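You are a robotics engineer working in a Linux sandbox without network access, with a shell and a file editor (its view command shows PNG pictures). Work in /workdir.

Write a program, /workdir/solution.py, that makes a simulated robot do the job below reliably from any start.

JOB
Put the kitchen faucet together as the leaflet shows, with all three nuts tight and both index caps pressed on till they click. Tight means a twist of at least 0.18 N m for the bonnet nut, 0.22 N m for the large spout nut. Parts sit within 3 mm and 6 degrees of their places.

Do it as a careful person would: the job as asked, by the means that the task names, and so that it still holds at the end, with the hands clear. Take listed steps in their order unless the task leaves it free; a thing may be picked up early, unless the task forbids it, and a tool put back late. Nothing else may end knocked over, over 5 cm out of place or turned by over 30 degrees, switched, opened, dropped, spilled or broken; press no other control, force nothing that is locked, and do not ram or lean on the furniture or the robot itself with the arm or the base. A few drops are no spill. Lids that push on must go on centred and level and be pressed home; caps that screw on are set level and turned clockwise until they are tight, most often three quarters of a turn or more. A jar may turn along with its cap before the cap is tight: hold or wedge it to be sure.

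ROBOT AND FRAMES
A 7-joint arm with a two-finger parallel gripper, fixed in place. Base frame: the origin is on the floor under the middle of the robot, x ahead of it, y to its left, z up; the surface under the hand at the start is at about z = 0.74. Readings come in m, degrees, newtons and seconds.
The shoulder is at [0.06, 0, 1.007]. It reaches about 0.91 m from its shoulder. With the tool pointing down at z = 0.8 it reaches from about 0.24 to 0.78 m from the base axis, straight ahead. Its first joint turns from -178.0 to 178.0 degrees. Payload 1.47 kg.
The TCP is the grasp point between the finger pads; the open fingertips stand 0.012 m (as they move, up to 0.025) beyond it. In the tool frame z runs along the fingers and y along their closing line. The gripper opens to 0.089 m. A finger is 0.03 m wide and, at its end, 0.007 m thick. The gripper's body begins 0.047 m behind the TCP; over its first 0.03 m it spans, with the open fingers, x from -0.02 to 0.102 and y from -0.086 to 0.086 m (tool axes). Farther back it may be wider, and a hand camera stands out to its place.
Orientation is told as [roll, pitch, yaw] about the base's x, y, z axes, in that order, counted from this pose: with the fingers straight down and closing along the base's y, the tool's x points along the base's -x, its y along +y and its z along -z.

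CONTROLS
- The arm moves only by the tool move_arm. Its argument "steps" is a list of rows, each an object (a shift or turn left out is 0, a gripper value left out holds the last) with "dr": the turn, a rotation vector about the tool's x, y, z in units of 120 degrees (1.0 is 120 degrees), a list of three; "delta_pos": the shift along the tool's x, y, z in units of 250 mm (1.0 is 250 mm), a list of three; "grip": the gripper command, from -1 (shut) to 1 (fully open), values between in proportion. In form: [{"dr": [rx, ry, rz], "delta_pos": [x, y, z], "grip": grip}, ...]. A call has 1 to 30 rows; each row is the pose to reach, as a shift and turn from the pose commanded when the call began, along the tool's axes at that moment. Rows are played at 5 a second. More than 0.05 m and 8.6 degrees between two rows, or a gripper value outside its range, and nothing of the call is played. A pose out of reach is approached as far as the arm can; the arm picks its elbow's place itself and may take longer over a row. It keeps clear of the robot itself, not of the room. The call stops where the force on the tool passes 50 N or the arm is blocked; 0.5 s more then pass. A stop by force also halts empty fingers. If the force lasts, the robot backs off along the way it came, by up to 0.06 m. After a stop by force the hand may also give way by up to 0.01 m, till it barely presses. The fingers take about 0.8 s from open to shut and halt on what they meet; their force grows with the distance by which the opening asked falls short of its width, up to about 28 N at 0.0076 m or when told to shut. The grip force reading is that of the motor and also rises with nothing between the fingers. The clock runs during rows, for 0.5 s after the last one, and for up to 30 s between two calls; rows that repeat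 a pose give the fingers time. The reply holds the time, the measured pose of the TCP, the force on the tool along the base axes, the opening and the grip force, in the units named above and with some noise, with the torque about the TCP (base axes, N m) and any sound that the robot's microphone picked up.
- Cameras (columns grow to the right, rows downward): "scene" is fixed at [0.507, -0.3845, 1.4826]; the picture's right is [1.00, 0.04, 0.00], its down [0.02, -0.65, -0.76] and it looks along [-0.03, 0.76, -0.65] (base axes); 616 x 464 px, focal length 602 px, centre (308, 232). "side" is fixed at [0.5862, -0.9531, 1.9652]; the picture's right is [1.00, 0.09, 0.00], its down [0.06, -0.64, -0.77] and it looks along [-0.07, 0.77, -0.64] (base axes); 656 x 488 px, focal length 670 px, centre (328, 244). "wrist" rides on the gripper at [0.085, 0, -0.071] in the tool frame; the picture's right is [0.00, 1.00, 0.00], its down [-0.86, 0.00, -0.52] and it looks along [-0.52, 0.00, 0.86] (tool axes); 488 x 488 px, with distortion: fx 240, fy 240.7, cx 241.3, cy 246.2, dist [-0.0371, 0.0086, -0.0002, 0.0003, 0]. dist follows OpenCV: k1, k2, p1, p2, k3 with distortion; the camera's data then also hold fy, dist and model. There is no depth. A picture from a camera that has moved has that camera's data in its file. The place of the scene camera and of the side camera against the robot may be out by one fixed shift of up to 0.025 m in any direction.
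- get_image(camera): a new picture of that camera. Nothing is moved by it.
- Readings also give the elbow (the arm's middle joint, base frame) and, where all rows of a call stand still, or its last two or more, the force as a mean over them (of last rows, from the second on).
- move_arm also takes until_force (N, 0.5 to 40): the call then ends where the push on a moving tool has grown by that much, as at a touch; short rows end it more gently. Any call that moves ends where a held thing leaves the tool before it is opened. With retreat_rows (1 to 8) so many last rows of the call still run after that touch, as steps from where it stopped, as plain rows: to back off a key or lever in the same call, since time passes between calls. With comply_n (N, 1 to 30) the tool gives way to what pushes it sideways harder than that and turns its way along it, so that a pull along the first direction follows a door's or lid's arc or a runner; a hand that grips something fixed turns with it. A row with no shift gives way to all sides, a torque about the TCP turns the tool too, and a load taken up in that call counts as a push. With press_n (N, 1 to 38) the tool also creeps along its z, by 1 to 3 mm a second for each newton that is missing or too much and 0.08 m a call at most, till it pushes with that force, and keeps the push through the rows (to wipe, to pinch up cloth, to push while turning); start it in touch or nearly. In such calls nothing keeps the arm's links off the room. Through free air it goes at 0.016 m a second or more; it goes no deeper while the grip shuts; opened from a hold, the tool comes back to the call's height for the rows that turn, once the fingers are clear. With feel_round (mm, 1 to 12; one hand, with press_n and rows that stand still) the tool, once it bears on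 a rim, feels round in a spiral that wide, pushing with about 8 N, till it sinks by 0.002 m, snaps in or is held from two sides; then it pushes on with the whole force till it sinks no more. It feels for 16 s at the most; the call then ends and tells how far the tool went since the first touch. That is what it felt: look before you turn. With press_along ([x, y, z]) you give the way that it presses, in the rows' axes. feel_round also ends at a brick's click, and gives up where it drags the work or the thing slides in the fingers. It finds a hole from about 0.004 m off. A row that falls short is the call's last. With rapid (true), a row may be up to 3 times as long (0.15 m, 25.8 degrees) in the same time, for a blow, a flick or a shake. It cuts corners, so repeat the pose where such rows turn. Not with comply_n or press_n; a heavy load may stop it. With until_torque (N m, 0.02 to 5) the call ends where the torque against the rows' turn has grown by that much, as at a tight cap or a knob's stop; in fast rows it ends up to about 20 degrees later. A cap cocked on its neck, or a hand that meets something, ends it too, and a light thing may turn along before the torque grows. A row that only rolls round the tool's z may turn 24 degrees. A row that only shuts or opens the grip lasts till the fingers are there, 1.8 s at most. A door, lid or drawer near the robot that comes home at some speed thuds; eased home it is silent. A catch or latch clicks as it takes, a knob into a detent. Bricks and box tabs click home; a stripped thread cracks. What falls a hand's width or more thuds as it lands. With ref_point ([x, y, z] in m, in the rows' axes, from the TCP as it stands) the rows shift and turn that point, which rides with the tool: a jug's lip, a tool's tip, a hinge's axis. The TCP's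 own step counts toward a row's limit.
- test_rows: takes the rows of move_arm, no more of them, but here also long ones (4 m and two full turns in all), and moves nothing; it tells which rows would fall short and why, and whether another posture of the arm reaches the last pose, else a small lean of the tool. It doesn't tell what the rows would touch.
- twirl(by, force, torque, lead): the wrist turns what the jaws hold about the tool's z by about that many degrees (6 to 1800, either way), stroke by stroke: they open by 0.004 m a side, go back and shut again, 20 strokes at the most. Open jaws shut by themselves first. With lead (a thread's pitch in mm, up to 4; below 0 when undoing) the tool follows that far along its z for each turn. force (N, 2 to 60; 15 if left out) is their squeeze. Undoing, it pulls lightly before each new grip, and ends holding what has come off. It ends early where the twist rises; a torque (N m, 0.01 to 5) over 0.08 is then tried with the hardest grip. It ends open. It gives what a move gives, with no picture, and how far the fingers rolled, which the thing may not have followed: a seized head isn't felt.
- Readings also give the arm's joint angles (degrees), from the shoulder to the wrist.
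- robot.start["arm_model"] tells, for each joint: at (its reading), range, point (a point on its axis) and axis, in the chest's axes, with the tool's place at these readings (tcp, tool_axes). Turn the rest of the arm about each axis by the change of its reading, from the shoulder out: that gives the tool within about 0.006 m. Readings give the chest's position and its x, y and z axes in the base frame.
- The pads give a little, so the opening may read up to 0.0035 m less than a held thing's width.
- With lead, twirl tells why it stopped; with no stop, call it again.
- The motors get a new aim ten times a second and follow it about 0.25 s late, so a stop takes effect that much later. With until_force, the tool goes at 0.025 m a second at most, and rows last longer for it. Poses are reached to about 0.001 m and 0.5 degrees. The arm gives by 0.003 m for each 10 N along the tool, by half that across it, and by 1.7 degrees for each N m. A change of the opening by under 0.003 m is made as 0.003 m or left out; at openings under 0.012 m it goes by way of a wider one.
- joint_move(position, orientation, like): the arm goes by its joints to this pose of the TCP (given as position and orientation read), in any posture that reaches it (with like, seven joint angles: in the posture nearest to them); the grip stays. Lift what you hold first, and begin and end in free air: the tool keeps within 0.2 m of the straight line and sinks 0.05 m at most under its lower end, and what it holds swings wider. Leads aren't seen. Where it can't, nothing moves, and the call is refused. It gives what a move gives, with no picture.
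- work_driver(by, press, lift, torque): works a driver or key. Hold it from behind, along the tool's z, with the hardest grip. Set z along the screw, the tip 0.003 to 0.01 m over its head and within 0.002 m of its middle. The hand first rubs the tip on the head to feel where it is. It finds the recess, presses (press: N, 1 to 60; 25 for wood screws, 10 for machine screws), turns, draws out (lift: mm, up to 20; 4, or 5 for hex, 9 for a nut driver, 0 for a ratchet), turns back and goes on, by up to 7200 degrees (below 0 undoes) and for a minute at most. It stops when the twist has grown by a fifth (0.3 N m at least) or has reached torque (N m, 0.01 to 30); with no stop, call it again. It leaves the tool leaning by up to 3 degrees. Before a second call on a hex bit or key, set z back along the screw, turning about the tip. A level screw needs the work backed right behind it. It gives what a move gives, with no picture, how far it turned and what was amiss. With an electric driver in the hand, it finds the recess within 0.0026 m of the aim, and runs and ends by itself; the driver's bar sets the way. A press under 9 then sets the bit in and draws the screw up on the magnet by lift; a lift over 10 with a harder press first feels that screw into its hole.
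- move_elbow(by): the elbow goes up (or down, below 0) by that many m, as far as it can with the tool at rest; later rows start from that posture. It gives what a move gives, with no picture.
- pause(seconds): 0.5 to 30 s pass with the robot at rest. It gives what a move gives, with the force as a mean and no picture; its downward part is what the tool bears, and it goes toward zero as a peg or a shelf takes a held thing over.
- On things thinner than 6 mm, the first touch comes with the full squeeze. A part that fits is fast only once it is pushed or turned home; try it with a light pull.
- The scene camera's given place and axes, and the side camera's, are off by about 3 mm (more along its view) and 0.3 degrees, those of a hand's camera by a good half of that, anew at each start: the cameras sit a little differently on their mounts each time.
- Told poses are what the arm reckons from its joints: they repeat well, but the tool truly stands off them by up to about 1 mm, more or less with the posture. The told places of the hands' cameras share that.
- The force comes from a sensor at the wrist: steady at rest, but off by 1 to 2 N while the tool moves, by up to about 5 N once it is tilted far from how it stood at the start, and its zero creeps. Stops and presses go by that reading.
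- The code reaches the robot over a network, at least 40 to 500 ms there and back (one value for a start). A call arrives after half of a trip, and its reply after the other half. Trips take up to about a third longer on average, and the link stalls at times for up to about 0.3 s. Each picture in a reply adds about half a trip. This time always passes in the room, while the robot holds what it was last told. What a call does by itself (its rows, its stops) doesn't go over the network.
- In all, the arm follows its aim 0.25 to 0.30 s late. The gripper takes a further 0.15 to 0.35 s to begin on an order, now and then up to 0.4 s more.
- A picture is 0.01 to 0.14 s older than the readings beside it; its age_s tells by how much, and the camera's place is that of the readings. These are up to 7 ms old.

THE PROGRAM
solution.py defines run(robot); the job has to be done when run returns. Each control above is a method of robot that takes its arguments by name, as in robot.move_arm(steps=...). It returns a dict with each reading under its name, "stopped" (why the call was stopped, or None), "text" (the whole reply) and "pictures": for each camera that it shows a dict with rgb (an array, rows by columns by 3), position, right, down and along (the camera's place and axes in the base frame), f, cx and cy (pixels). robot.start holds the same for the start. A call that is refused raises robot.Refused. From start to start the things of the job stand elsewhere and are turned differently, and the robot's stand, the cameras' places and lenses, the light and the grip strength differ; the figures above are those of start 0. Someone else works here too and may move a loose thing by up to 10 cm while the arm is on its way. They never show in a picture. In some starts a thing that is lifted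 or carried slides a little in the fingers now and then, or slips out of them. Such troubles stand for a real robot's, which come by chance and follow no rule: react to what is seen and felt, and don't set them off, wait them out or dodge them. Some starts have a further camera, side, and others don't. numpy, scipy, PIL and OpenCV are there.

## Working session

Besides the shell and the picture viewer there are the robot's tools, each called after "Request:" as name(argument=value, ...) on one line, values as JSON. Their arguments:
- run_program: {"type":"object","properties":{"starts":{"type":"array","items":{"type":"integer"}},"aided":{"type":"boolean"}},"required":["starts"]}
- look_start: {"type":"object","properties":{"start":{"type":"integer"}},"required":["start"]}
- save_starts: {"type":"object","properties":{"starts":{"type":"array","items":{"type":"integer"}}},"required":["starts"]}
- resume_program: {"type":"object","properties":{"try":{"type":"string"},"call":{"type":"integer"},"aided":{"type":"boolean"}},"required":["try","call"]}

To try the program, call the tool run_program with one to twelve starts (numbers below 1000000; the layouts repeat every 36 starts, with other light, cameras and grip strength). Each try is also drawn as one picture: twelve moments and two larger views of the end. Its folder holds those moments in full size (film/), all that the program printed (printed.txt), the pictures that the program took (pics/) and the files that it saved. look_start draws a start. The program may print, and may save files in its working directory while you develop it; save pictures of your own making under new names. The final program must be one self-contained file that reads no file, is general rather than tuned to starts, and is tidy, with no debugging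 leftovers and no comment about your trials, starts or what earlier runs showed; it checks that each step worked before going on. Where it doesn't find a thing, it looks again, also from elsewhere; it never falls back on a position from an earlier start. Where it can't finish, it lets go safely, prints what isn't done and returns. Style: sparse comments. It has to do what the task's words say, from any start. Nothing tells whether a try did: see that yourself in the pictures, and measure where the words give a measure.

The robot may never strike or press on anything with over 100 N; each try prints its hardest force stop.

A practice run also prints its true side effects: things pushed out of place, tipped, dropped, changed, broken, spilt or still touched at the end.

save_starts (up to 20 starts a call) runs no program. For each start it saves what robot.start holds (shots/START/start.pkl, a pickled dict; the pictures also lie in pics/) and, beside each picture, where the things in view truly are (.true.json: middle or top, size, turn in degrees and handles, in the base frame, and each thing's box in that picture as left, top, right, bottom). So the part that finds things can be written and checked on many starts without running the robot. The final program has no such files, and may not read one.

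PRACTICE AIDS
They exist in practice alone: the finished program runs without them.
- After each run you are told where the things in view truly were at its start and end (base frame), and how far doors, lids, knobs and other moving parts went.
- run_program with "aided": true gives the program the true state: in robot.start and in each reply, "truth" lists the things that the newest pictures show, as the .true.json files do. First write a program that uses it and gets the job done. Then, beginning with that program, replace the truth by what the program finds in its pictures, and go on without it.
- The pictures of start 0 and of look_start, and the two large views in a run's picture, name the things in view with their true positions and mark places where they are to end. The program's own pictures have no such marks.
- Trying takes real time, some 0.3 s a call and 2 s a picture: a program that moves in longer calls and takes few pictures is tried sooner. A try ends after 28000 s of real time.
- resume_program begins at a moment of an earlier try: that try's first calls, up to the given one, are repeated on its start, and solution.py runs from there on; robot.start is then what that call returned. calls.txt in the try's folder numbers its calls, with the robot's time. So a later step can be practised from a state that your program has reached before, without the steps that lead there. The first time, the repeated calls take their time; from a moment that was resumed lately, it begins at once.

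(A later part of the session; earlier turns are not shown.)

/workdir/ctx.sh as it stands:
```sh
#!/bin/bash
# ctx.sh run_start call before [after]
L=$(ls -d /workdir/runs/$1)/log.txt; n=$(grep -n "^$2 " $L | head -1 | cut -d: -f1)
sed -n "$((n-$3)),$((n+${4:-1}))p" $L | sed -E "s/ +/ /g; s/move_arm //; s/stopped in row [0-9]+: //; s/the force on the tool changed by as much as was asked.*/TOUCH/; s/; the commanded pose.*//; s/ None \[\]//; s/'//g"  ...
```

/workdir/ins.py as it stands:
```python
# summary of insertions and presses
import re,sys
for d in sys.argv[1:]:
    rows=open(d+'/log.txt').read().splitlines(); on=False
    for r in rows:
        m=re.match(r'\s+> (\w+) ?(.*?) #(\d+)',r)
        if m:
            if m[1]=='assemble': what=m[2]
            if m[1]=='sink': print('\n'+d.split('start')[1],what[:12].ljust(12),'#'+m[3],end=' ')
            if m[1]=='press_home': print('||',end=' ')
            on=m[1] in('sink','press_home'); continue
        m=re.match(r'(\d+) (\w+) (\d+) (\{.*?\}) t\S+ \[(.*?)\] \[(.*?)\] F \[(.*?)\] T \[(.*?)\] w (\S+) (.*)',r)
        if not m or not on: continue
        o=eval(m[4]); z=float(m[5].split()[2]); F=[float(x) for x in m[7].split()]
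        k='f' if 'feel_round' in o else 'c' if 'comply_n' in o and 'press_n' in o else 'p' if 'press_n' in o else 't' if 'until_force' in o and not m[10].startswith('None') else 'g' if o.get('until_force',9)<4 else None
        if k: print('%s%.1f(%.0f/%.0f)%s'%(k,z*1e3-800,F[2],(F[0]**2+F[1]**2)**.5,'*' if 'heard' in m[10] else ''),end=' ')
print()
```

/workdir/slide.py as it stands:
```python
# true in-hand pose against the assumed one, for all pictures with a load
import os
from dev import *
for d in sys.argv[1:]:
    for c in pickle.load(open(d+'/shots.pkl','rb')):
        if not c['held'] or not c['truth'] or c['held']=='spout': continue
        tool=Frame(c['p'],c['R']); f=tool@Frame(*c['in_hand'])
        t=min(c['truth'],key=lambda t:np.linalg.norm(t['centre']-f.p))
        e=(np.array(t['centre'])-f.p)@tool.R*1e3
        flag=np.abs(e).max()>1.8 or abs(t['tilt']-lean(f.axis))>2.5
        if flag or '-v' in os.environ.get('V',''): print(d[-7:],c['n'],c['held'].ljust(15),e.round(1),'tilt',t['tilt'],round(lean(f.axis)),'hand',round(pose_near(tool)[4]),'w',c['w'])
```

Request:
run_program(starts=[39,42,43,45,46,48,49,50,51,52,41,70], aided=true)

```text
start 39: the program ran to its end; ended at 1299 s after 726 calls; force stops 0; side effects: none; picture: runs/019_start39/film.png
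truly, at the start (base frame, m): hot cartridge middle [0.293, 0.401, 0.777], turned 1.0 degrees; faucet knob middle [0.439, 0.362, 0.752], turned 117.0 degrees; cold cartridge middle [0.449, 0.435, 0.777], turned -131.0 degrees; faucet knob middle [0.781, -0.002, 0.752], turned -175.0 degrees; spout bushing middle [0.507, 0.57, 0.756], turned 176.0 degrees; gooseneck spout middle [0.78, 0.101, 0.852], turned -45.0 degrees; bonnet nut middle [0.383, 0.299, 0.752], turned 167.0 degrees; hot index cap middle [0.467, 0.521, 0.747], turned 163.0 degrees; bonnet nut middle [0.58, 0.136, 0.752], turned 109.0 degrees; cold index cap middle [0.636, 0.03, 0.747], turned -75.0 degrees; large spout nut middle [0.49, 0.244, 0.751], turned -118.0 degrees
truly, at the end (base frame, m): hot cartridge middle [0.54, 0.401, 0.831], turned -16.0 degrees; faucet knob middle [0.54, 0.401, 0.845], turned 104.0 degrees; cold cartridge middle [0.684, 0.257, 0.831], turned -153.0 degrees; faucet knob middle [0.683, 0.257, 0.845], turned 153.0 degrees; spout bushing middle [0.611, 0.329, 0.812], turned 146.0 degrees; gooseneck spout middle [0.569, 0.288, 0.904], turned -46.0 degrees; bonnet nut middle [0.54, 0.401, 0.821], turned 176.0 degrees; hot index cap middle [0.54, 0.401, 0.866], turned -151.0 degrees; bonnet nut middle [0.684, 0.257, 0.821], turned 101.0 degrees; cold index cap middle [0.684, 0.257, 0.865], turned -47.0 degrees; large spout nut middle [0.612, 0.329, 0.82], turned -120.0 degrees
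truly, parts that move: vise jaw slides from 0 (shut) to 33 (open) mm: 0 at the start, 0 to 0 on the way, 0 at the end; vise crank turns from 0 (shut) to 1980 (open) degrees: 0 at the start, 0 to 0 on the way, 0 at the end
Trouble: the bushing is not under the fingers [#88 still_there].
calls 726 time 1299 cpu 33 pics 69

start 42: the program ran to its end; ended at 1448 s after 792 calls; force stops 0; side effects: faucet cold cap on the floor; picture: runs/019_start42/film.png
truly, at the start (base frame, m): hot cartridge middle [0.409, 0.276, 0.777], turned 138.0 degrees; faucet knob middle [0.189, 0.433, 0.752], turned 12.0 degrees; cold cartridge middle [0.274, 0.327, 0.777], turned 164.0 degrees; faucet knob middle [0.723, -0.057, 0.752], turned -104.0 degrees; spout bushing middle [0.438, 0.436, 0.756], turned 113.0 degrees; gooseneck spout middle [0.745, 0.066, 0.852], turned -45.0 degrees; bonnet nut middle [0.692, 0.106, 0.752], turned 112.0 degrees; hot index cap middle [0.49, 0.106, 0.747], turned -100.0 degrees; bonnet nut middle [0.387, 0.221, 0.752], turned -60.0 degrees; cold index cap middle [0.559, 0.056, 0.747], turned 109.0 degrees; large spout nut middle [0.513, 0.189, 0.751], turned -45.0 degrees
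truly, at the end (base frame, m): hot cartridge middle [0.505, 0.365, 0.831], turned 139.0 degrees; faucet knob middle [0.504, 0.365, 0.845], turned -25.0 degrees; cold cartridge middle [0.648, 0.222, 0.831], turned 125.0 degrees; faucet knob middle [0.648, 0.221, 0.845], turned -69.0 degrees; spout bushing middle [0.576, 0.294, 0.812], turned 100.0 degrees; gooseneck spout middle [0.745, 0.066, 0.852], turned -45.0 degrees; bonnet nut middle [0.648, 0.221, 0.821], turned 128.0 degrees; hot index cap middle [0.505, 0.365, 0.865], turned -75.0 degrees; bonnet nut middle [0.505, 0.365, 0.821], turned -64.0 degrees; cold index cap middle [0.915, -1.984, 0.009], turned 120.0 degrees; large spout nut middle [0.576, 0.293, 0.82], turned -16.0 degrees; faucet leaflet middle [0.683, 0.428, 0.873], turned -49.0 degrees
truly, parts that move: vise jaw slides from 0 (shut) to 33 (open) mm: 0 at the start, 0 to 0 on the way, 0 at the end; vise crank turns from 0 (shut) to 1980 (open) degrees: 0 at the start, 0 to 0 on the way, 0 at the end
Trouble: the hot cartridge slipped out of the fingers [#40 pick].
Trouble: the arm was stopped: stopped in row 5: the held thing left the tool; the commanded pose is now the measured one [#687 insert].
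Trouble: the cold cap slipped out of the fingers [#688 recover].
Trouble: the cold cap was not found [#707 assemble].
Trouble: the cold cap was not found [#724 assemble].
Trouble: the cold cap was not found [#741 assemble].
Trouble: the cold cap was not found [#758 assemble].
Trouble: the cold cap was not found [#775 assemble].
Trouble: the cold cap was not found [#792 assemble].
Stopped: too many tries [('cold cap', 'cold'), ('spout', 'middle')]
calls 792 time 1447 cpu 55 pics 106

start 43: the program ran to its end; ended at 1156 s after 705 calls; force stops 0; side effects: none; picture: runs/019_start43/film.png
truly, at the start (base frame, m): hot cartridge middle [0.506, 0.41, 0.777], turned 59.0 degrees; faucet knob middle [0.544, 0.049, 0.752], turned 72.0 degrees; cold cartridge middle [0.484, 0.485, 0.777], turned 28.0 degrees; faucet knob middle [0.793, -0.049, 0.752], turned 80.0 degrees; spout bushing middle [0.471, 0.249, 0.756], turned 180.0 degrees; gooseneck spout middle [0.78, 0.031, 0.852], turned -45.0 degrees; bonnet nut middle [0.651, -0.007, 0.752], turned 0.0 degrees; hot index cap middle [0.337, 0.27, 0.747], turned -175.0 degrees; bonnet nut middle [0.412, 0.343, 0.752], turned -39.0 degrees; cold index cap middle [0.7, 0.076, 0.747], turned -146.0 degrees; large spout nut middle [0.57, 0.144, 0.751], turned 115.0 degrees
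truly, at the end (base frame, m): hot cartridge middle [0.54, 0.33, 0.831], turned 46.0 degrees; faucet knob middle [0.54, 0.33, 0.845], turned 103.0 degrees; cold cartridge middle [0.684, 0.186, 0.831], turned -3.0 degrees; faucet knob middle [0.684, 0.186, 0.845], turned 31.0 degrees; spout bushing middle [0.612, 0.258, 0.812], turned 170.0 degrees; gooseneck spout middle [0.571, 0.216, 0.904], turned -45.0 degrees; bonnet nut middle [0.684, 0.186, 0.821], turned 29.0 degrees; hot index cap middle [0.54, 0.33, 0.865], turned 175.0 degrees; bonnet nut middle [0.54, 0.33, 0.821], turned -9.0 degrees; cold index cap middle [0.684, 0.186, 0.865], turned 177.0 degrees; large spout nut middle [0.612, 0.258, 0.82], turned 175.0 degrees
truly, parts that move: vise jaw slides from 0 (shut) to 33 (open) mm: 0 at the start, 0 to 0 on the way, 0 at the end; vise crank turns from 0 (shut) to 1980 (open) degrees: 0 at the start, 0 to 0 on the way, 0 at the end
calls 705 time 1156 cpu 20 pics 58

start 45: the program ran to its end; ended at 1290 s after 757 calls; force stops 0; side effects: none; picture: runs/019_start45/film.png
truly, at the start (base frame, m): hot cartridge middle [0.359, 0.442, 0.777], turned -99.0 degrees; faucet knob middle [0.466, 0.712, 0.752], turned 119.0 degrees; cold cartridge middle [0.327, 0.508, 0.777], turned 84.0 degrees; faucet knob middle [0.464, 0.26, 0.752], turned -139.0 degrees; spout bushing middle [0.264, 0.44, 0.756], turned -164.0 degrees; gooseneck spout middle [0.71, 0.172, 0.852], turned -45.0 degrees; bonnet nut middle [0.43, 0.383, 0.752], turned -58.0 degrees; hot index cap middle [0.517, 0.194, 0.747], turned 99.0 degrees; bonnet nut middle [0.384, 0.3, 0.752], turned 0.0 degrees; cold index cap middle [0.597, 0.083, 0.747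], turned 164.0 degrees; large spout nut middle [0.63, 0.191, 0.751], turned 129.0 degrees
truly, at the end (base frame, m): hot cartridge middle [0.469, 0.471, 0.831], turned -105.0 degrees; faucet knob middle [0.612, 0.327, 0.845], turned 95.0 degrees; cold cartridge middle [0.613, 0.328, 0.831], turned 45.0 degrees; faucet knob middle [0.469, 0.471, 0.845], turned -124.0 degrees; spout bushing middle [0.541, 0.399, 0.812], turned -177.0 degrees; gooseneck spout middle [0.501, 0.356, 0.904], turned -43.0 degrees; bonnet nut middle [0.469, 0.471, 0.821], turned -52.0 degrees; hot index cap middle [0.469, 0.471, 0.865], turned 124.0 degrees; bonnet nut middle [0.613, 0.328, 0.821], turned -10.0 degrees; cold index cap middle [0.613, 0.328, 0.865], turned -170.0 degrees; large spout nut middle [0.541, 0.399, 0.82], turned 113.0 degrees
truly, parts that move: vise jaw slides from 0 (shut) to 33 (open) mm: 0 at the start, 0 to 0 on the way, 0 at the end; vise crank turns from 0 (shut) to 1980 (open) degrees: 0 at the start, 0 to 0 on the way, 0 at the end
Trouble: the bushing did not go into its place [#110 sink].
Trouble: the large nut is not under the fingers [#459 still_there].
calls 757 time 1290 cpu 43 pics 78

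start 46: the program ran to its end; ended at 1195 s after 695 calls; force stops 0; side effects: none; picture: runs/019_start46/film.png
truly, at the start (base frame, m): hot cartridge middle [0.461, 0.319, 0.777], turned -19.0 degrees; faucet knob middle [0.32, 0.309, 0.752], turned 53.0 degrees; cold cartridge middle [0.527, 0.452, 0.777], turned -54.0 degrees; faucet knob middle [0.58, 0.152, 0.752], turned 59.0 degrees; spout bushing middle [0.656, 0.022, 0.756], turned 142.0 degrees; gooseneck spout middle [0.816, -0.005, 0.852], turned -45.0 degrees; bonnet nut middle [0.372, 0.478, 0.752], turned -60.0 degrees; hot index cap middle [0.493, 0.27, 0.747], turned -130.0 degrees; bonnet nut middle [0.748, 0.023, 0.752], turned 90.0 degrees; cold index cap middle [0.593, 0.043, 0.747], turned 92.0 degrees; large spout nut middle [0.438, 0.197, 0.751], turned 92.0 degrees
truly, at the end (base frame, m): hot cartridge middle [0.576, 0.294, 0.831], turned -27.0 degrees; faucet knob middle [0.718, 0.151, 0.845], turned 11.0 degrees; cold cartridge middle [0.719, 0.151, 0.831], turned -88.0 degrees; faucet knob middle [0.576, 0.294, 0.845], turned 73.0 degrees; spout bushing middle [0.647, 0.223, 0.812], turned 168.0 degrees; gooseneck spout middle [0.605, 0.182, 0.904], turned -46.0 degrees; bonnet nut middle [0.575, 0.294, 0.821], turned -72.0 degrees; hot index cap middle [0.576, 0.294, 0.865], turned -155.0 degrees; bonnet nut middle [0.719, 0.151, 0.821], turned 89.0 degrees; cold index cap middle [0.719, 0.151, 0.865], turned 99.0 degrees; large spout nut middle [0.647, 0.223, 0.82], turned 107.0 degrees
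truly, parts that move: vise jaw slides from 0 (shut) to 33 (open) mm: 0 at the start, 0 to 0 on the way, 0 at the end; vise crank turns from 0 (shut) to 1980 (open) degrees: 0 at the start, 0 to 0 on the way, 0 at the end
calls 695 time 1195 cpu 19 pics 58

start 48: the program ran to its end; ended at 759 s after 456 calls; force stops 0; side effects: none; picture: runs/019_start48/film.png
truly, at the start (base frame, m): hot cartridge middle [0.392, 0.445, 0.777], turned 77.0 degrees; faucet knob middle [0.278, 0.504, 0.752], turned -120.0 degrees; cold cartridge middle [0.211, 0.565, 0.777], turned 26.0 degrees; faucet knob middle [0.665, 0.236, 0.752], turned -155.0 degrees; spout bushing middle [0.463, 0.39, 0.756], turned -33.0 degrees; gooseneck spout middle [0.745, 0.207, 0.852], turned -45.0 degrees; bonnet nut middle [0.407, 0.535, 0.752], turned -72.0 degrees; hot index cap middle [0.457, 0.692, 0.747], turned -95.0 degrees; bonnet nut middle [0.624, 0.153, 0.752], turned -172.0 degrees; cold index cap middle [0.592, 0.286, 0.747], turned -166.0 degrees; large spout nut middle [0.539, 0.244, 0.751], turned 41.0 degrees
truly, at the end (base frame, m): hot cartridge middle [0.505, 0.507, 0.831], turned 68.0 degrees; faucet knob middle [0.278, 0.504, 0.752], turned -120.0 degrees; cold cartridge middle [0.648, 0.363, 0.831], turned -18.0 degrees; faucet knob middle [0.665, 0.236, 0.752], turned -155.0 degrees; spout bushing middle [0.577, 0.435, 0.812], turned -37.0 degrees; gooseneck spout middle [0.745, 0.207, 0.852], turned -45.0 degrees; bonnet nut middle [0.505, 0.507, 0.821], turned -53.0 degrees; hot index cap middle [0.457, 0.692, 0.747], turned -95.0 degrees; bonnet nut middle [0.624, 0.153, 0.752], turned -172.0 degrees; cold index cap middle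 [0.592, 0.286, 0.747], turned -166.0 degrees; large spout nut middle [0.539, 0.244, 0.751], turned 41.0 degrees; faucet leaflet middle [0.719, 0.53, 0.873], turned -45.0 degrees
truly, parts that move: vise jaw slides from 0 (shut) to 33 (open) mm: 0 at the start, 0 to 0 on the way, 0 at the end
Trouble: the bonnet nut is not where it was [#114 spot_again].
Trouble: the bonnet nut is not where it was [#285 spot_again].
Trouble: the bonnet nut is not where it was [#310 spot_again].
Trouble: the bonnet nut is not where it was [#333 spot_again].
Trouble: the bonnet nut is not where it was [#356 spot_again].
Trouble: the bonnet nut is not where it was [#379 spot_again].
Trouble: the bonnet nut is not where it was [#402 spot_again].
Trouble: the bonnet nut is not where it was [#429 spot_again].
Trouble: the bonnet nut is not where it was [#456 spot_again].
Stopped: too many tries [('bonnet nut', 'cold'), ('large nut', 'middle')]
calls 456 time 758 cpu 85 pics 97

start 49: the program ran to its end; ended at 1249 s after 695 calls; force stops 0; side effects: none; picture: runs/019_start49/film.png
truly, at the start (base frame, m): hot cartridge middle [0.508, 0.239, 0.777], turned -71.0 degrees; faucet knob middle [0.354, 0.602, 0.752], turned -17.0 degrees; cold cartridge middle [0.364, 0.35, 0.777], turned 141.0 degrees; faucet knob middle [0.376, 0.194, 0.752], turned 44.0 degrees; spout bushing middle [0.261, 0.593, 0.756], turned 79.0 degrees; gooseneck spout middle [0.71, 0.102, 0.852], turned -45.0 degrees; bonnet nut middle [0.232, 0.394, 0.752], turned 167.0 degrees; hot index cap middle [0.292, 0.346, 0.747], turned -65.0 degrees; bonnet nut middle [0.549, 0.128, 0.752], turned 132.0 degrees; cold index cap middle [0.492, 0.146, 0.747], turned 152.0 degrees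; large spout nut middle [0.704, 0.215, 0.751], turned -45.0 degrees; faucet leaflet middle [0.667, 0.454, 0.873], turned -45.0 degrees
truly, at the end (base frame, m): hot cartridge middle [0.469, 0.401, 0.831], turned -53.0 degrees; faucet knob middle [0.613, 0.257, 0.845], turned -56.0 degrees; cold cartridge middle [0.613, 0.257, 0.831], turned 119.0 degrees; faucet knob middle [0.469, 0.4, 0.845], turned 53.0 degrees; spout bushing middle [0.541, 0.328, 0.812], turned 36.0 degrees; gooseneck spout middle [0.499, 0.286, 0.904], turned -45.0 degrees; bonnet nut middle [0.469, 0.401, 0.821], turned 121.0 degrees; hot index cap middle [0.469, 0.401, 0.865], turned -76.0 degrees; bonnet nut middle [0.613, 0.257, 0.821], turned 81.0 degrees; cold index cap middle [0.613, 0.257, 0.865], turned 162.0 degrees; large spout nut middle [0.541, 0.329, 0.82], turned 3.0 degrees
truly, parts that move: vise jaw slides from 0 (shut) to 33 (open) mm: 0 at the start, 0 to 0 on the way, 0 at the end; vise crank turns from 0 (shut) to 1980 (open) degrees: 0 at the start, 0 to 0 on the way, 0 at the end
calls 695 time 1249 cpu 22 pics 60

start 50: the program ran to its end; ended at 1240 s after 699 calls; force stops 0; side effects: none; picture: runs/019_start50/film.png
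truly, at the start (base frame, m): hot cartridge middle [0.504, 0.449, 0.777], turned 11.0 degrees; faucet knob middle [0.312, 0.319, 0.752], turned -155.0 degrees; cold cartridge middle [0.526, 0.391, 0.777], turned 133.0 degrees; faucet knob middle [0.613, 0.086, 0.752], turned -64.0 degrees; spout bushing middle [0.722, 0.03, 0.756], turned 16.0 degrees; gooseneck spout middle [0.816, -0.005, 0.852], turned -45.0 degrees; bonnet nut middle [0.441, 0.154, 0.752], turned 53.0 degrees; hot index cap middle [0.258, 0.352, 0.747], turned 133.0 degrees; bonnet nut middle [0.437, 0.265, 0.752], turned 70.0 degrees; cold index cap middle [0.651, -0.035, 0.747], turned 87.0 degrees; large spout nut middle [0.55, 0.181, 0.751], turned 30.0 degrees
truly, at the end (base frame, m): hot cartridge middle [0.575, 0.295, 0.831], turned -6.0 degrees; faucet knob middle [0.719, 0.15, 0.845], turned 158.0 degrees; cold cartridge middle [0.719, 0.151, 0.831], turned 111.0 degrees; faucet knob middle [0.575, 0.294, 0.845], turned -41.0 degrees; spout bushing middle [0.647, 0.222, 0.812], turned 21.0 degrees; gooseneck spout middle [0.604, 0.182, 0.904], turned -47.0 degrees; bonnet nut middle [0.719, 0.151, 0.821], turned 31.0 degrees; hot index cap middle [0.575, 0.295, 0.865], turned 100.0 degrees; bonnet nut middle [0.575, 0.294, 0.821], turned 48.0 degrees; cold index cap middle [0.719, 0.151, 0.865], turned 85.0 degrees; large spout nut middle [0.647, 0.223, 0.82], turned 48.0 degrees
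truly, parts that move: vise jaw slides from 0 (shut) to 33 (open) mm: 0 at the start, 0 to 0 on the way, 0 at the end; vise crank turns from 0 (shut) to 1980 (open) degrees: 0 at the start, 0 to 0 on the way, 0 at the end
calls 699 time 1240 cpu 19 pics 60

start 51: the program ran to its end; ended at 1341 s after 730 calls; force stops 0; side effects: none; picture: runs/019_start51/film.png
truly, at the start (base frame, m): hot cartridge middle [0.373, 0.365, 0.777], turned -141.0 degrees; faucet knob middle [0.194, 0.585, 0.752], turned -143.0 degrees; cold cartridge middle [0.214, 0.4, 0.777], turned 22.0 degrees; faucet knob middle [0.581, 0.154, 0.752], turned 114.0 degrees; spout bushing middle [0.301, 0.424, 0.756], turned 146.0 degrees; gooseneck spout middle [0.674, 0.137, 0.852], turned -45.0 degrees; bonnet nut middle [0.469, 0.226, 0.752], turned -164.0 degrees; hot index cap middle [0.27, 0.374, 0.747], turned -167.0 degrees; bonnet nut middle [0.416, 0.316, 0.752], turned -61.0 degrees; cold index cap middle [0.555, 0.089, 0.747], turned -53.0 degrees; large spout nut middle [0.307, 0.328, 0.751], turned -55.0 degrees; faucet leaflet middle [0.6, 0.505, 0.873], turned -45.0 degrees
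truly, at the end (base frame, m): hot cartridge middle [0.434, 0.436, 0.831], turned -140.0 degrees; faucet knob middle [0.434, 0.436, 0.845], turned -167.0 degrees; cold cartridge middle [0.578, 0.292, 0.831], turned -14.0 degrees; faucet knob middle [0.577, 0.292, 0.845], turned 131.0 degrees; spout bushing middle [0.505, 0.364, 0.812], turned 111.0 degrees; gooseneck spout middle [0.464, 0.322, 0.904], turned -45.0 degrees; bonnet nut middle [0.577, 0.292, 0.821], turned 167.0 degrees; hot index cap middle [0.434, 0.436, 0.865], turned 178.0 degrees; bonnet nut middle [0.434, 0.436, 0.821], turned -60.0 degrees; cold index cap middle [0.578, 0.292, 0.865], turned -69.0 degrees; large spout nut middle [0.506, 0.364, 0.82], turned -112.0 degrees
truly, parts that move: vise jaw slides from 0 (shut) to 33 (open) mm: 0 at the start, 0 to 0 on the way, 0 at the end; vise crank turns from 0 (shut) to 1980 (open) degrees: 0 at the start, 0 to 0 on the way, 0 at the end
Trouble: a part has been moved [#31 spot_again].
calls 730 time 1341 cpu 37 pics 69

start 52: the program ran to its end; ended at 1226 s after 675 calls; force stops 0; side effects: faucet spout is still touched; picture: runs/019_start52/film.png
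truly, at the start (base frame, m): hot cartridge middle [0.355, 0.5, 0.777], turned 138.0 degrees; faucet knob middle [0.198, 0.334, 0.752], turned -58.0 degrees; cold cartridge middle [0.392, 0.264, 0.777], turned -54.0 degrees; faucet knob middle [0.491, 0.033, 0.752], turned -24.0 degrees; spout bushing middle [0.313, 0.316, 0.756], turned 62.0 degrees; gooseneck spout middle [0.71, 0.031, 0.852], turned -45.0 degrees; bonnet nut middle [0.508, 0.159, 0.752], turned -25.0 degrees; hot index cap middle [0.398, 0.406, 0.747], turned -12.0 degrees; bonnet nut middle [0.614, 0.051, 0.752], turned -106.0 degrees; cold index cap middle [0.376, 0.183, 0.747], turned 128.0 degrees; large spout nut middle [0.426, 0.142, 0.751], turned -121.0 degrees
truly, at the end (base frame, m): hot cartridge middle [0.469, 0.33, 0.831], turned 120.0 degrees; faucet knob middle [0.469, 0.329, 0.845], turned -84.0 degrees; cold cartridge middle [0.613, 0.186, 0.831], turned -52.0 degrees; faucet knob middle [0.613, 0.186, 0.845], turned -15.0 degrees; spout bushing middle [0.541, 0.257, 0.812], turned 27.0 degrees; gooseneck spout middle [0.507, 0.215, 0.926], turned -43.0 degrees; bonnet nut middle [0.469, 0.33, 0.821], turned -63.0 degrees; hot index cap middle [0.469, 0.33, 0.865], turned -88.0 degrees; bonnet nut middle [0.613, 0.186, 0.821], turned -21.0 degrees; cold index cap middle [0.613, 0.186, 0.865], turned 112.0 degrees; large spout nut middle [0.541, 0.258, 0.82], turned -124.0 degrees; faucet leaflet middle [0.655, 0.371, 0.873], turned -45.0 degrees; vise jaw middle [0.796, 0.618, 0.909], slid to 0.0 (shut 0.0, open 0.033)
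truly, parts that move: vise jaw slides from 0 (shut) to 33 (open) mm: 0 at the start, 0 to 0 on the way, 0 at the end; vise crank turns from 0 (shut) to 1980 (open) degrees: 0 at the start, 0 to 0 on the way, 0 at the end
Trouble: the spout did not go into its place [#674 sink].
Traceback (most recent call last):
  File "/workdir/trace_dev.py", line 47, in go
    try: main(job)
         ~~~~^^^^^
  File "/workdir/trace_dev.py", line 45, in <lambda>
    def go(robot,main=lambda job:job.run()):
                                 ~~~~~~~^^
  File "/workdir/core.py", line 1614, in run
    if not self.persist(lambda: self.assemble(*self.todo[0]), 8):
           ~~~~~~~~~~~~^^^^^^^^^^^^^^^^^^^^^^^^^^^^^^^^^^^^^^^^^
  File "/workdir/core.py", line 1603, in persist
    self.recover(attempt - 1)
    ~~~~~~~~~~~~^^^^^^^^^^^^^
  File "/workdir/trace_dev.py", line 35, in g
    try: return f(s,*a,**k)
                ~^^^^^^^^^^
  File "/workdir/core.py", line 1592, in recover
    self.set_down(0)
    ~~~~~~~~~~~~~^^^
  File "/workdir/trace_dev.py", line 35, in g
    try: return f(s,*a,**k)
                ~^^^^^^^^^^
  File "/workdir/core.py", line 1375, in set_down
    arm, place = self.arm, self.plan.resting_place(self.held, self.in_hand, final_slant)
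                           ~~~~~~~~~~~~~~~~~~~~~~~^^^^^^^^^^^^^^^^^^^^^^^^^^^^^^^^^^^^^^
  File "/workdir/core.py", line 999, in resting_place
    space = self.space(FITS[part.shape].width + 0.024, [part])
                       ~~~~^^^^^^^^^^^^
KeyError: <core.Spout object at 0x7f2639c98ec0>
calls 675 time 1226 cpu 20 pics 56

start 41: the program ran to its end; ended at 1509 s after 841 calls; force stops 0; side effects: none; picture: runs/019_start41/film.png
truly, at the start (base frame, m): hot cartridge middle [0.424, 0.335, 0.777], turned 155.0 degrees; faucet knob middle [0.45, 0.121, 0.752], turned 178.0 degrees; cold cartridge middle [0.327, 0.45, 0.777], turned 177.0 degrees; faucet knob middle [0.724, 0.008, 0.752], turned -10.0 degrees; spout bushing middle [0.404, 0.266, 0.756], turned -18.0 degrees; gooseneck spout middle [0.78, -0.04, 0.852], turned -45.0 degrees; bonnet nut middle [0.454, 0.23, 0.752], turned 45.0 degrees; hot index cap middle [0.556, 0.075, 0.747], turned 154.0 degrees; bonnet nut middle [0.505, 0.018, 0.752], turned 62.0 degrees; cold index cap middle [0.895, 0.031, 0.747], turned 153.0 degrees; large spout nut middle [0.637, -0.078, 0.751], turned -176.0 degrees
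truly, at the end (base frame, m): hot cartridge middle [0.54, 0.259, 0.831], turned 135.0 degrees; faucet knob middle [0.539, 0.259, 0.845], turned -170.0 degrees; cold cartridge middle [0.684, 0.115, 0.831], turned 132.0 degrees; faucet knob middle [0.683, 0.115, 0.845], turned 25.0 degrees; spout bushing middle [0.611, 0.187, 0.812], turned -14.0 degrees; gooseneck spout middle [0.779, -0.039, 0.852], turned -50.0 degrees; bonnet nut middle [0.54, 0.259, 0.821], turned -9.0 degrees; hot index cap middle [0.54, 0.259, 0.865], turned -173.0 degrees; bonnet nut middle [0.684, 0.115, 0.821], turned 32.0 degrees; cold index cap middle [0.895, 0.031, 0.747], turned 153.0 degrees; large spout nut middle [0.612, 0.187, 0.82], turned -132.0 degrees; faucet leaflet middle [0.737, 0.313, 0.873], turned -45.0 degrees
truly, parts that move: vise jaw slides from 0 (shut) to 33 (open) mm: 0 at the start, 0 to 0 on the way, 0 at the end; vise crank turns from 0 (shut) to 1980 (open) degrees: 0 at the start, 0 to 0 on the way, 0 at the end
Trouble: the fingers met something on the way to the cold cap [#33 pick].
Trouble: the fingers met something on the way to the cold cap [#56 pick].
Trouble: the fingers met something on the way to the cold cap [#83 pick].
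Trouble: the fingers met something on the way to the cold cap [#110 pick].
Trouble: the cold cap cannot be gripped where it lies [#722 pick].
Trouble: the cold cap cannot be gripped where it lies [#739 pick].
Trouble: the cold cap cannot be gripped where it lies [#756 pick].
Trouble: the cold cap cannot be gripped where it lies [#773 pick].
Trouble: the cold cap cannot be gripped where it lies [#790 pick].
Trouble: the cold cap cannot be gripped where it lies [#807 pick].
Trouble: the cold cap cannot be gripped where it lies [#824 pick].
Trouble: the cold cap cannot be gripped where it lies [#841 pick].
Stopped: too many tries [('cold cap', 'cold'), ('spout', 'middle')]
calls 841 time 1509 cpu 90 pics 125

start 70: the program ran to its end; ended at 688 s after 302 calls; force stops 0; side effects: faucet bush is still touched; picture: runs/019_start70/film.png
truly, at the start (base frame, m): hot cartridge middle [0.346, 0.25, 0.777], turned 73.0 degrees; faucet knob middle [0.345, 0.517, 0.752], turned -76.0 degrees; cold cartridge middle [0.349, 0.361, 0.777], turned -150.0 degrees; faucet knob middle [0.545, 0.085, 0.752], turned -133.0 degrees; spout bushing middle [0.471, 0.223, 0.756], turned -64.0 degrees; gooseneck spout middle [0.78, 0.031, 0.852], turned -45.0 degrees; bonnet nut middle [0.47, 0.543, 0.752], turned -9.0 degrees; hot index cap middle [0.375, 0.31, 0.747], turned -96.0 degrees; bonnet nut middle [0.497, 0.156, 0.752], turned 24.0 degrees; large spout nut middle [0.76, 0.125, 0.751], turned 142.0 degrees
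truly, at the end (base frame, m): hot cartridge middle [0.54, 0.33, 0.831], turned 63.0 degrees; faucet knob middle [0.345, 0.517, 0.752], turned -76.0 degrees; cold cartridge middle [0.683, 0.186, 0.831], turned 171.0 degrees; faucet knob middle [0.545, 0.085, 0.752], turned -133.0 degrees; spout bushing middle [0.601, 0.252, 0.831], turned -60.0 degrees; gooseneck spout middle [0.78, 0.031, 0.852], turned -45.0 degrees; bonnet nut middle [0.47, 0.543, 0.752], turned -9.0 degrees; hot index cap middle [0.375, 0.31, 0.747], turned -96.0 degrees; bonnet nut middle [0.497, 0.156, 0.752], turned 24.0 degrees; cold index cap middle [0.62, 0.327, 0.747], turned -131.0 degrees; large spout nut middle [0.76, 0.125, 0.751], turned 142.0 degrees; faucet leaflet middle [0.737, 0.384, 0.873], turned -45.0 degrees; vise jaw middle [0.867, 0.618, 0.909], slid to 0.0 (shut 0.0, open 0.033)
truly, parts that move: vise jaw slides from 0 (shut) to 33 (open) mm: 0 at the start, 0 to 0 on the way, 0 at the end; vise crank turns from 0 (shut) to 1980 (open) degrees: 0 at the start, 0 to 0 on the way, 0 at the end
Trouble: the arm was stopped: stopped in row 1: the held thing left the tool; the commanded pose is now the measured one [#108 press_home].
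Trouble: the bushing is not home [#134 press_home].
Trouble: the bushing is not home [#162 press_home].
Trouble: the bushing is not home [#190 press_home].
Trouble: the bushing is not home [#218 press_home].
Trouble: the bushing is not home [#246 press_home].
Trouble: the bushing is not home [#274 press_home].
Trouble: the bushing is not home [#302 press_home].
Stopped: too many tries [('bushing', 'middle'), ('bonnet nut', 'hot')]
calls 302 time 688 cpu 55 pics 74
```

```bash
cd /workdir; python slide.py runs/019*; python ins.py runs/019_start{45,52,70,42} | cut -c1-250
```

```text
start39 42 hot cartridge   [-2.2 -1.3  0.1] tilt 0 0 hand 0 w 0.0082
start39 69 cold cartridge  [-2.5 -1.6  1.4] tilt 0 0 hand 0 w 0.0082
start39 302 bonnet nut      [-1.8 -1.2  2.4] tilt 0 0 hand 0 w 0.0371
start39 451 large nut       [-1.6 -0.7  1.8] tilt 0 0 hand 0 w 0.0449
start39 585 knob            [-2.4 -1.2  1.6] tilt 1 0 hand 0 w 0.0462
start39 666 cold cap        [ 0.  -0.7  2.3] tilt 1 0 hand 0 w 0.0187
start42 71 hot cartridge   [-2.3  0.4  1.7] tilt 0 0 hand 0 w 0.0079
start42 312 bonnet nut      [-2.   0.8  0.8] tilt 0 0 hand 30 w 0.0367
start42 607 knob            [-0.2  0.2  1.9] tilt 0 0 hand 0 w 0.0461
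start42 636 knob            [-1.3 -1.   2.7] tilt 0 0 hand 0 w 0.0468
start42 661 hot cap         [-1.6  0.7  2.5] tilt 0 0 hand 0 w 0.0187
start48 146 bonnet nut      [ 2.   0.6 -2.1] tilt 0 0 hand 0 w 0.0372
start49 580 knob            [1.8 0.6 0.8] tilt 1 0 hand 0 w 0.0462
start49 607 hot cap         [ 1.9 -0.   0.7] tilt 0 0 hand 0 w 0.0189
start50 42 hot cartridge   [-2.4  0.8 -0.1] tilt 0 0 hand 0 w 0.008
start50 70 cold cartridge  [-2.8  0.7 -0.8] tilt 0 0 hand -1 w 0.008
start50 99 bushing         [-2.  -0.8 -0.2] tilt 0 0 hand 1 w 0.0323
start50 563 knob            [-2.3  1.   1.2] tilt 0 0 hand 0 w 0.0451
start50 641 cold cap        [-2.   0.5  0.3] tilt 0 0 hand 0 w 0.0189
start51 304 bonnet nut      [-0.  -2.2  0.7] tilt 1 0 hand 1 w 0.0368
start51 671 cold cap        [ 0.6 -2.2  1.2] tilt 0 0 hand 0 w 0.0189
start52 42 hot cartridge   [-2.3  0.6  0.3] tilt 0 0 hand 0 w 0.008
start52 68 cold cartridge  [-3.1  0.4  0.5] tilt 0 0 hand 0 w 0.008
start52 419 large nut       [-1.9  0.2 -0.3] tilt 0 0 hand 0 w 0.0448

45 hot cartridg #41 t78.5(0/1) f72.1(1/1) c57.2(24/1) || t93.0(1/1) c93.0(16/0) c92.8(26/1) 
45 cold cartrid #70 t78.0(-4/3) f55.4(0/1) || t92.3(1/0) c92.2(17/1) c92.0(26/1) 
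45 bushing midd #97 t65.6(0/0) f64.1(9/5) f64.2(10/6) t64.2(1/1) f58.9(12/2) c58.8(15/0) f58.6(1/1) c58.5(16/1) 
45 bushing midd #147 t65.9(1/0) f43.9(1/1) || t53.3(0/0) c53.2(16/0) 
45 bonnet nut h #172 t73.9(1/0) f41.0(1/0) 
45 bonnet nut c #321 t73.6(1/0) f40.9(1/1) 
45 large nut mi #490 t43.7(1/0) f40.0(1/1) 
45 knob hot     #629 t94.0(1/1) f58.5(0/1) || t82.2(1/1) c82.1(17/2) 
45 knob cold    #657 t65.3(-1/1) f63.2(0/1) || t82.3(1/1) c82.2(16/1) 
45 hot cap hot  #685 t95.8(1/0) f87.0(1/0) || t97.4(1/1) c96.5(16/0) c95.6(26/1)* 
45 cold cap col #713 t94.4(1/0) f86.2(1/0) || t97.2(2/1) c96.8(16/1) c95.5(27/1)* 
45 spout middle #743 t119.4(-1/2) c119.3(12/2) 
52 hot cartridg #41 t77.7(-3/1) f58.2(-0/2) || t92.7(1/1) c92.5(16/0) c92.4(25/1) 
52 cold cartrid #67 t79.0(-1/1) f55.1(0/1) || t92.4(1/0) c92.6(16/2) c92.4(26/2) 
52 bushing midd #93 t66.0(0/0) f64.9(9/3) t64.3(1/0) f42.7(1/1) || t53.3(1/0) c53.3(15/0) 
52 bonnet nut h #122 t75.7(-0/0) f42.5(12/1) 
52 bonnet nut c #274 t74.0(-0/0) f41.5(0/0) 
52 large nut mi #418 t40.6(0/0) 
52 knob hot     #552 t92.9(0/1) f58.7(1/0) || t82.4(1/0) c82.3(17/1) 
52 knob cold    #578 t93.3(0/0) f58.3(0/0) || t82.2(1/0) c82.2(16/1) 
52 hot cap hot  #605 t93.0(0/1) f85.1(0/0) || t97.5(1/0) c96.8(18/3) c95.6(26/0)* 
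52 cold cap col #632 t86.3(1/0) || t97.6(1/0) c96.9(16/2) c95.8(26/0)* 
52 spout middle #659 t138.9(-3/2) f129.3(4/2) c129.4(9/2) f129.1(5/3) c129.2(9/2) t146.7(-3/2) f129.4(7/2) c128.9(10/2) f129.1(7/2) c128.7(12/2) 
70 hot cartridg #41 t78.0(-4/3) f57.6(-2/1) || t93.1(1/0) c92.8(18/3) c92.0(26/1) 
70 cold cartrid #68 t79.0(-0/1) f55.1(-1/1) || t92.4(0/0) c92.4(15/1) c92.1(27/2) 
70 bushing midd #94 t65.9(0/0) f64.3(0/1) c58.9(15/3) f51.2(0/1) c51.1(16/1) f50.6(-0/0) c50.5(16/1) || || t66.6(0/1) t66.6(0/1) c64.5(17/1) c64.4(26/1) c63.9(37/2) || t66.7(1/1) t66.8(1/1) c66.1(16/1) c65.8(26/1) c64.0(37/2) || t66.4(1/1) t66.5(1/1)
42 hot cartridg #70 t79.3(-5/5) f73.8(6/5) c55.9(23/2) || t92.7(0/0) c92.6(16/1) c92.5(25/1) 
42 cold cartrid #99 t80.4(0/1) f55.0(0/1) || t92.6(1/0) c92.4(15/1) c92.1(26/1) 
42 bushing midd #128 t67.5(1/0) f44.9(1/1) || t53.4(1/0) c53.3(15/0) 
42 bonnet nut h #153 t75.3(-0/0) f42.7(1/1) 
42 bonnet nut c #311 t46.6(1/0) 
42 large nut mi #461 t45.7(0/1) f42.2(8/2) 
42 knob hot     #606 t94.6(-0/0) f60.5(9/2) || t82.0(1/0) c82.3(16/2) 
42 knob cold    #635 t61.2(1/0) || t82.2(1/0) c82.1(16/1) 
42 hot cap hot  #660 t96.8(1/1) f88.3(2/1) || t97.4(2/0) c96.9(16/1) c95.8(26/1)* 
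```

```bash
cd /workdir && ./ctx.sh 019_start42 40 8 2 | cut -c1-200; echo; ./ctx.sh 019_start42 688 16 1| cut -c1-200; echo; ./ctx.sh 019_start70 108 26 3 | cut -c1-200
```

```text
 > still_there hot cartridge #33 t83
34 get_image {camera: wrist}
35 4 {until_force: 5} t86.5 [0.4106 0.2767 0.8055] [ -0.1 0.2 -145.3] F [0.4 0.2 0.6] T [-0.04 0.05 0. ] w 0.0317
36 2 {} t87.7 [0.4105 0.2754 0.8056] [ -0.1 0.2 -144.8] F [0.4 0.1 0.2] T [-0.03 0.06 0.01] w 0.0317
 > still_there hot cartridge #36 t88
37 get_image {camera: wrist}
38 1 {} t89.6 [0.4106 0.2755 0.8055] [ -0.1 0.2 -144.8] F [0.3 0.1 0.2] T [-0.01 0.05 0.01] w 0.0079
39 5 {} t91.1 [0.4108 0.2749 0.8781] [ -0.1 0. -144.8] F [-0.1 -0.1 -0.1] T [-0.01 0. -0.01] w 0.0 the held thing left the tool
40 pause 0 {seconds: 0.5} t92.4 [0.4109 0.2752 0.8784] [ -0.1 0. -144.8] F [0.2 0. 0. ] T [-0.01 0.03 -0.01] w 0.0
 ! pick the hot cartridge slipped out of the fingers
 > recover #40 t92

 > spot_again cold cap #677 t1254
678 2 {} t1255.8 [0.5605 0.0553 0.8491] [ 0.2 -0.3 -175. ] F [-0.2 -0.5 0.3] T [ 0.07 -0.03 -0.01] w 0.0428
679 4 {until_force: 6} t1259.0 [0.561 0.0565 0.7913] [ -0.2 0.1 -175. ] F [-0.1 -0.4 0.6] T [ 0.05 -0.02 0. ] w 0.0428
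 > still_there cold cap #679 t1259
680 get_image {camera: wrist}
681 3 {until_force: 5} t1261.2 [0.5606 0.0566 0.7693] [ -0.2 0.1 -175. ] F [-0.1 -0.3 0.2] T [ 0.04 -0.02 -0.01] w 0.0428
682 2 {} t1262.3 [0.5615 0.0557 0.7695] [ 0.3 0. -174.5] F [-0.1 -0.5 0.4] T [ 0.06 -0.02 0. ] w 0.0428
 > still_there cold cap #682 t1262
683 get_image {camera: wrist}
684 1 {} t1264.8 [0.5615 0.0557 0.7695] [ 0.3 0. -174.5] F [-0.1 -0.2 0.6] T [ 0.01 -0.02 0. ] w 0.0184
685 5 {} t1266.7 [0.5602 0.0566 0.849 ] [ -0.2 0.2 -174.9] F [ 0.1 -0.5 0.2] T [ 0.07 0.01 -0.01] w 0.0184
 > insert cold #685 t1267
686 3 {} t1268.1 [0.5573 0.0893 0.9347] [ -0.1 -0.3 -167.9] F [-0.1 -0.4 0.1] T [ 0.06 -0.02 -0.02] w 0.0184
687 5 {} t1270.0 [0.65 0.2218 0.9121] [ 0.1 0.1 -159.6] F [-0.2 -0.3 0. ] T [ 0.04 -0.03 -0.01] w 0.0 the held thing left the tool
 ! insert the arm was stopped: the held thing left the tool
 > recover #687 t1270
688 pause 0 {seconds: 0.5} t1271.3 [0.6502 0.2216 0.9125] [ 0.1 0.2 -159.7] F [ 0.1 -0.4 0.2] T [ 0.06 0.01 -0.01] w 0.0 None [heard: thud, thud]
 ! recover the cold cap slipped out of the fingers

87 get_image {camera: wrist}
88 2 {until_force: 5} t194.7 [0.4706 0.2216 0.788 ] [ -0.3 -0.2 -155. ] F [0.6 0.1 0.3] T [-0.02 0.09 0. ] w 0.0575
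89 2 {} t196.0 [0.4714 0.2214 0.7879] [ 0.1 0.1 -155. ] F [ 0.4 0. -0.2] T [-0.01 0.06 -0.01] w 0.0575
 > still_there bushing #89 t196
90 get_image {camera: wrist}
91 1 {} t198.8 [0.4714 0.2214 0.7879] [ 0.1 0.1 -155. ] F [0.3 0. 0.1] T [-0.01 0.05 0. ] w 0.034
92 6 {} t200.9 [0.4711 0.2216 0.8684] [ 0.1 0.1 -155. ] F [ 0.4 0.5 -0.1] T [-0.07 0.07 -0.01] w 0.034
 > insert middle #92 t201
93 6 {} t203.0 [0.6519 0.3138 0.9121] [ -0.2 0.3 -155. ] F [0.9 0.2 0.4] T [-0.04 0.1 -0.01] w 0.034
94 2 {} t204.4 [0.6126 0.257 0.8814] [ 0.1 0.1 -155.5] F [0.5 0.4 0.1] T [-0.06 0.05 -0.01] w 0.034
 > sink #94 t204
95 get_image {camera: wrist}
96 2 {until_force: 6} t206.5 [0.612 0.2565 0.8689] [ 0.1 0. -155. ] F [0.4 0.4 0.2] T [-0.06 0.07 0.01] w 0.034
97 3 {until_force: 2.5} t207.9 [0.6119 0.2562 0.8659] [ 0.2 -0.1 -155. ] F [0.1 0.4 0.2] T [-0.07 0.04 0.01] w 0.034 TOUCH
98 10 {press_n: 16, feel_round: 3} t225.1 [0.6128 0.2571 0.8643] [ -1.3 1. -151.4] F [1. 0.3 0.3] T [-0.05 0.15 -0.01] w 0.034 it sank and bears again, or is held from two sides
99 20 {press_n: 16, comply_n: 1.5} t230.0 [0.6196 0.2615 0.8589] [ -1.3 2.2 -151.4] F [ 2.8 1.9 15.1] T [-0.04 0.11 0. ] w 0.034
100 10 {press_n: 16, feel_round: 3} t246.3 [0.6252 0.2647 0.8512] [ -0.8 0.9 -151. ] F [0.7 0.5 0. ] T [-0.08 0.08 -0.02] w 0.0323 it sank and bears again, or is held from two sides
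101 20 {press_n: 16, comply_n: 1.5} t251.2 [0.6251 0.2647 0.8511] [ -0.6 1.1 -151.2] F [ 1.1 0.8 16.1] T [-0.13 0.13 -0.03] w 0.0323
102 10 {press_n: 16, feel_round: 3} t256.2 [0.6261 0.2651 0.8506] [ -0.9 -0.5 -150.6] F [ 0.3 0.2 -0.1] T [-0.05 0.07 -0.01] w 0.0323 it sank and bears again, or is held from two sides
103 20 {press_n: 16, comply_n: 1.5} t261.1 [0.6261 0.2652 0.8505] [ -0.6 -0.7 -150.8] F [ 1. 0.8 16.3] T [-0.11 0.15 -0.07] w 0.0323
 > release #103 t261
104 8 {press_n: 1, comply_n: 1} t263.5 [0.6258 0.2654 0.8504] [ -0.7 -0.8 -150.7] F [2.5 2. 1.4] T [-0.01 0.05 -0.02] w 0.0323
105 1 {} t265.0 [0.6255 0.2645 0.8496] [ -0.7 -0.9 -150.7] F [ 0.7 0.4 -0.1] T [-0.04 0.09 -0.01] w 0.0483
106 2 {} t266.3 [0.6253 0.265 0.8647] [ -0.2 -0.7 -150.7] F [ 0.5 0.5 -0.3] T [-0.07 0.07 0. ] w 0.0483
 > press_home bushing #106 t266
107 1 {} t267.9 [0.6262 0.2659 0.8692] [ -0.3 -0.3 -150.7] F [-0.9 0.8 8.2] T [-0.01 0.21 -0.03] w 0.0273
108 1 {} t269.4 [0.6106 0.2556 0.8781] [ 0.2 -0.3 -149.9] F [ 0.8 -0.2 -0.6] T [ 0.03 0.11 -0.01] w 0.0168 the held thing left the tool
 ! press_home the arm was stopped: the held thing left the tool
 > recover #108 t269
109 pause 0 {seconds: 0.5} t270.8 [0.6107 0.2552 0.8783] [ 0.2 -0.3 -149.9] F [ 0.8 0.3 -0.3] T [-0.05 0.11 -0.02] w 0.0191
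```

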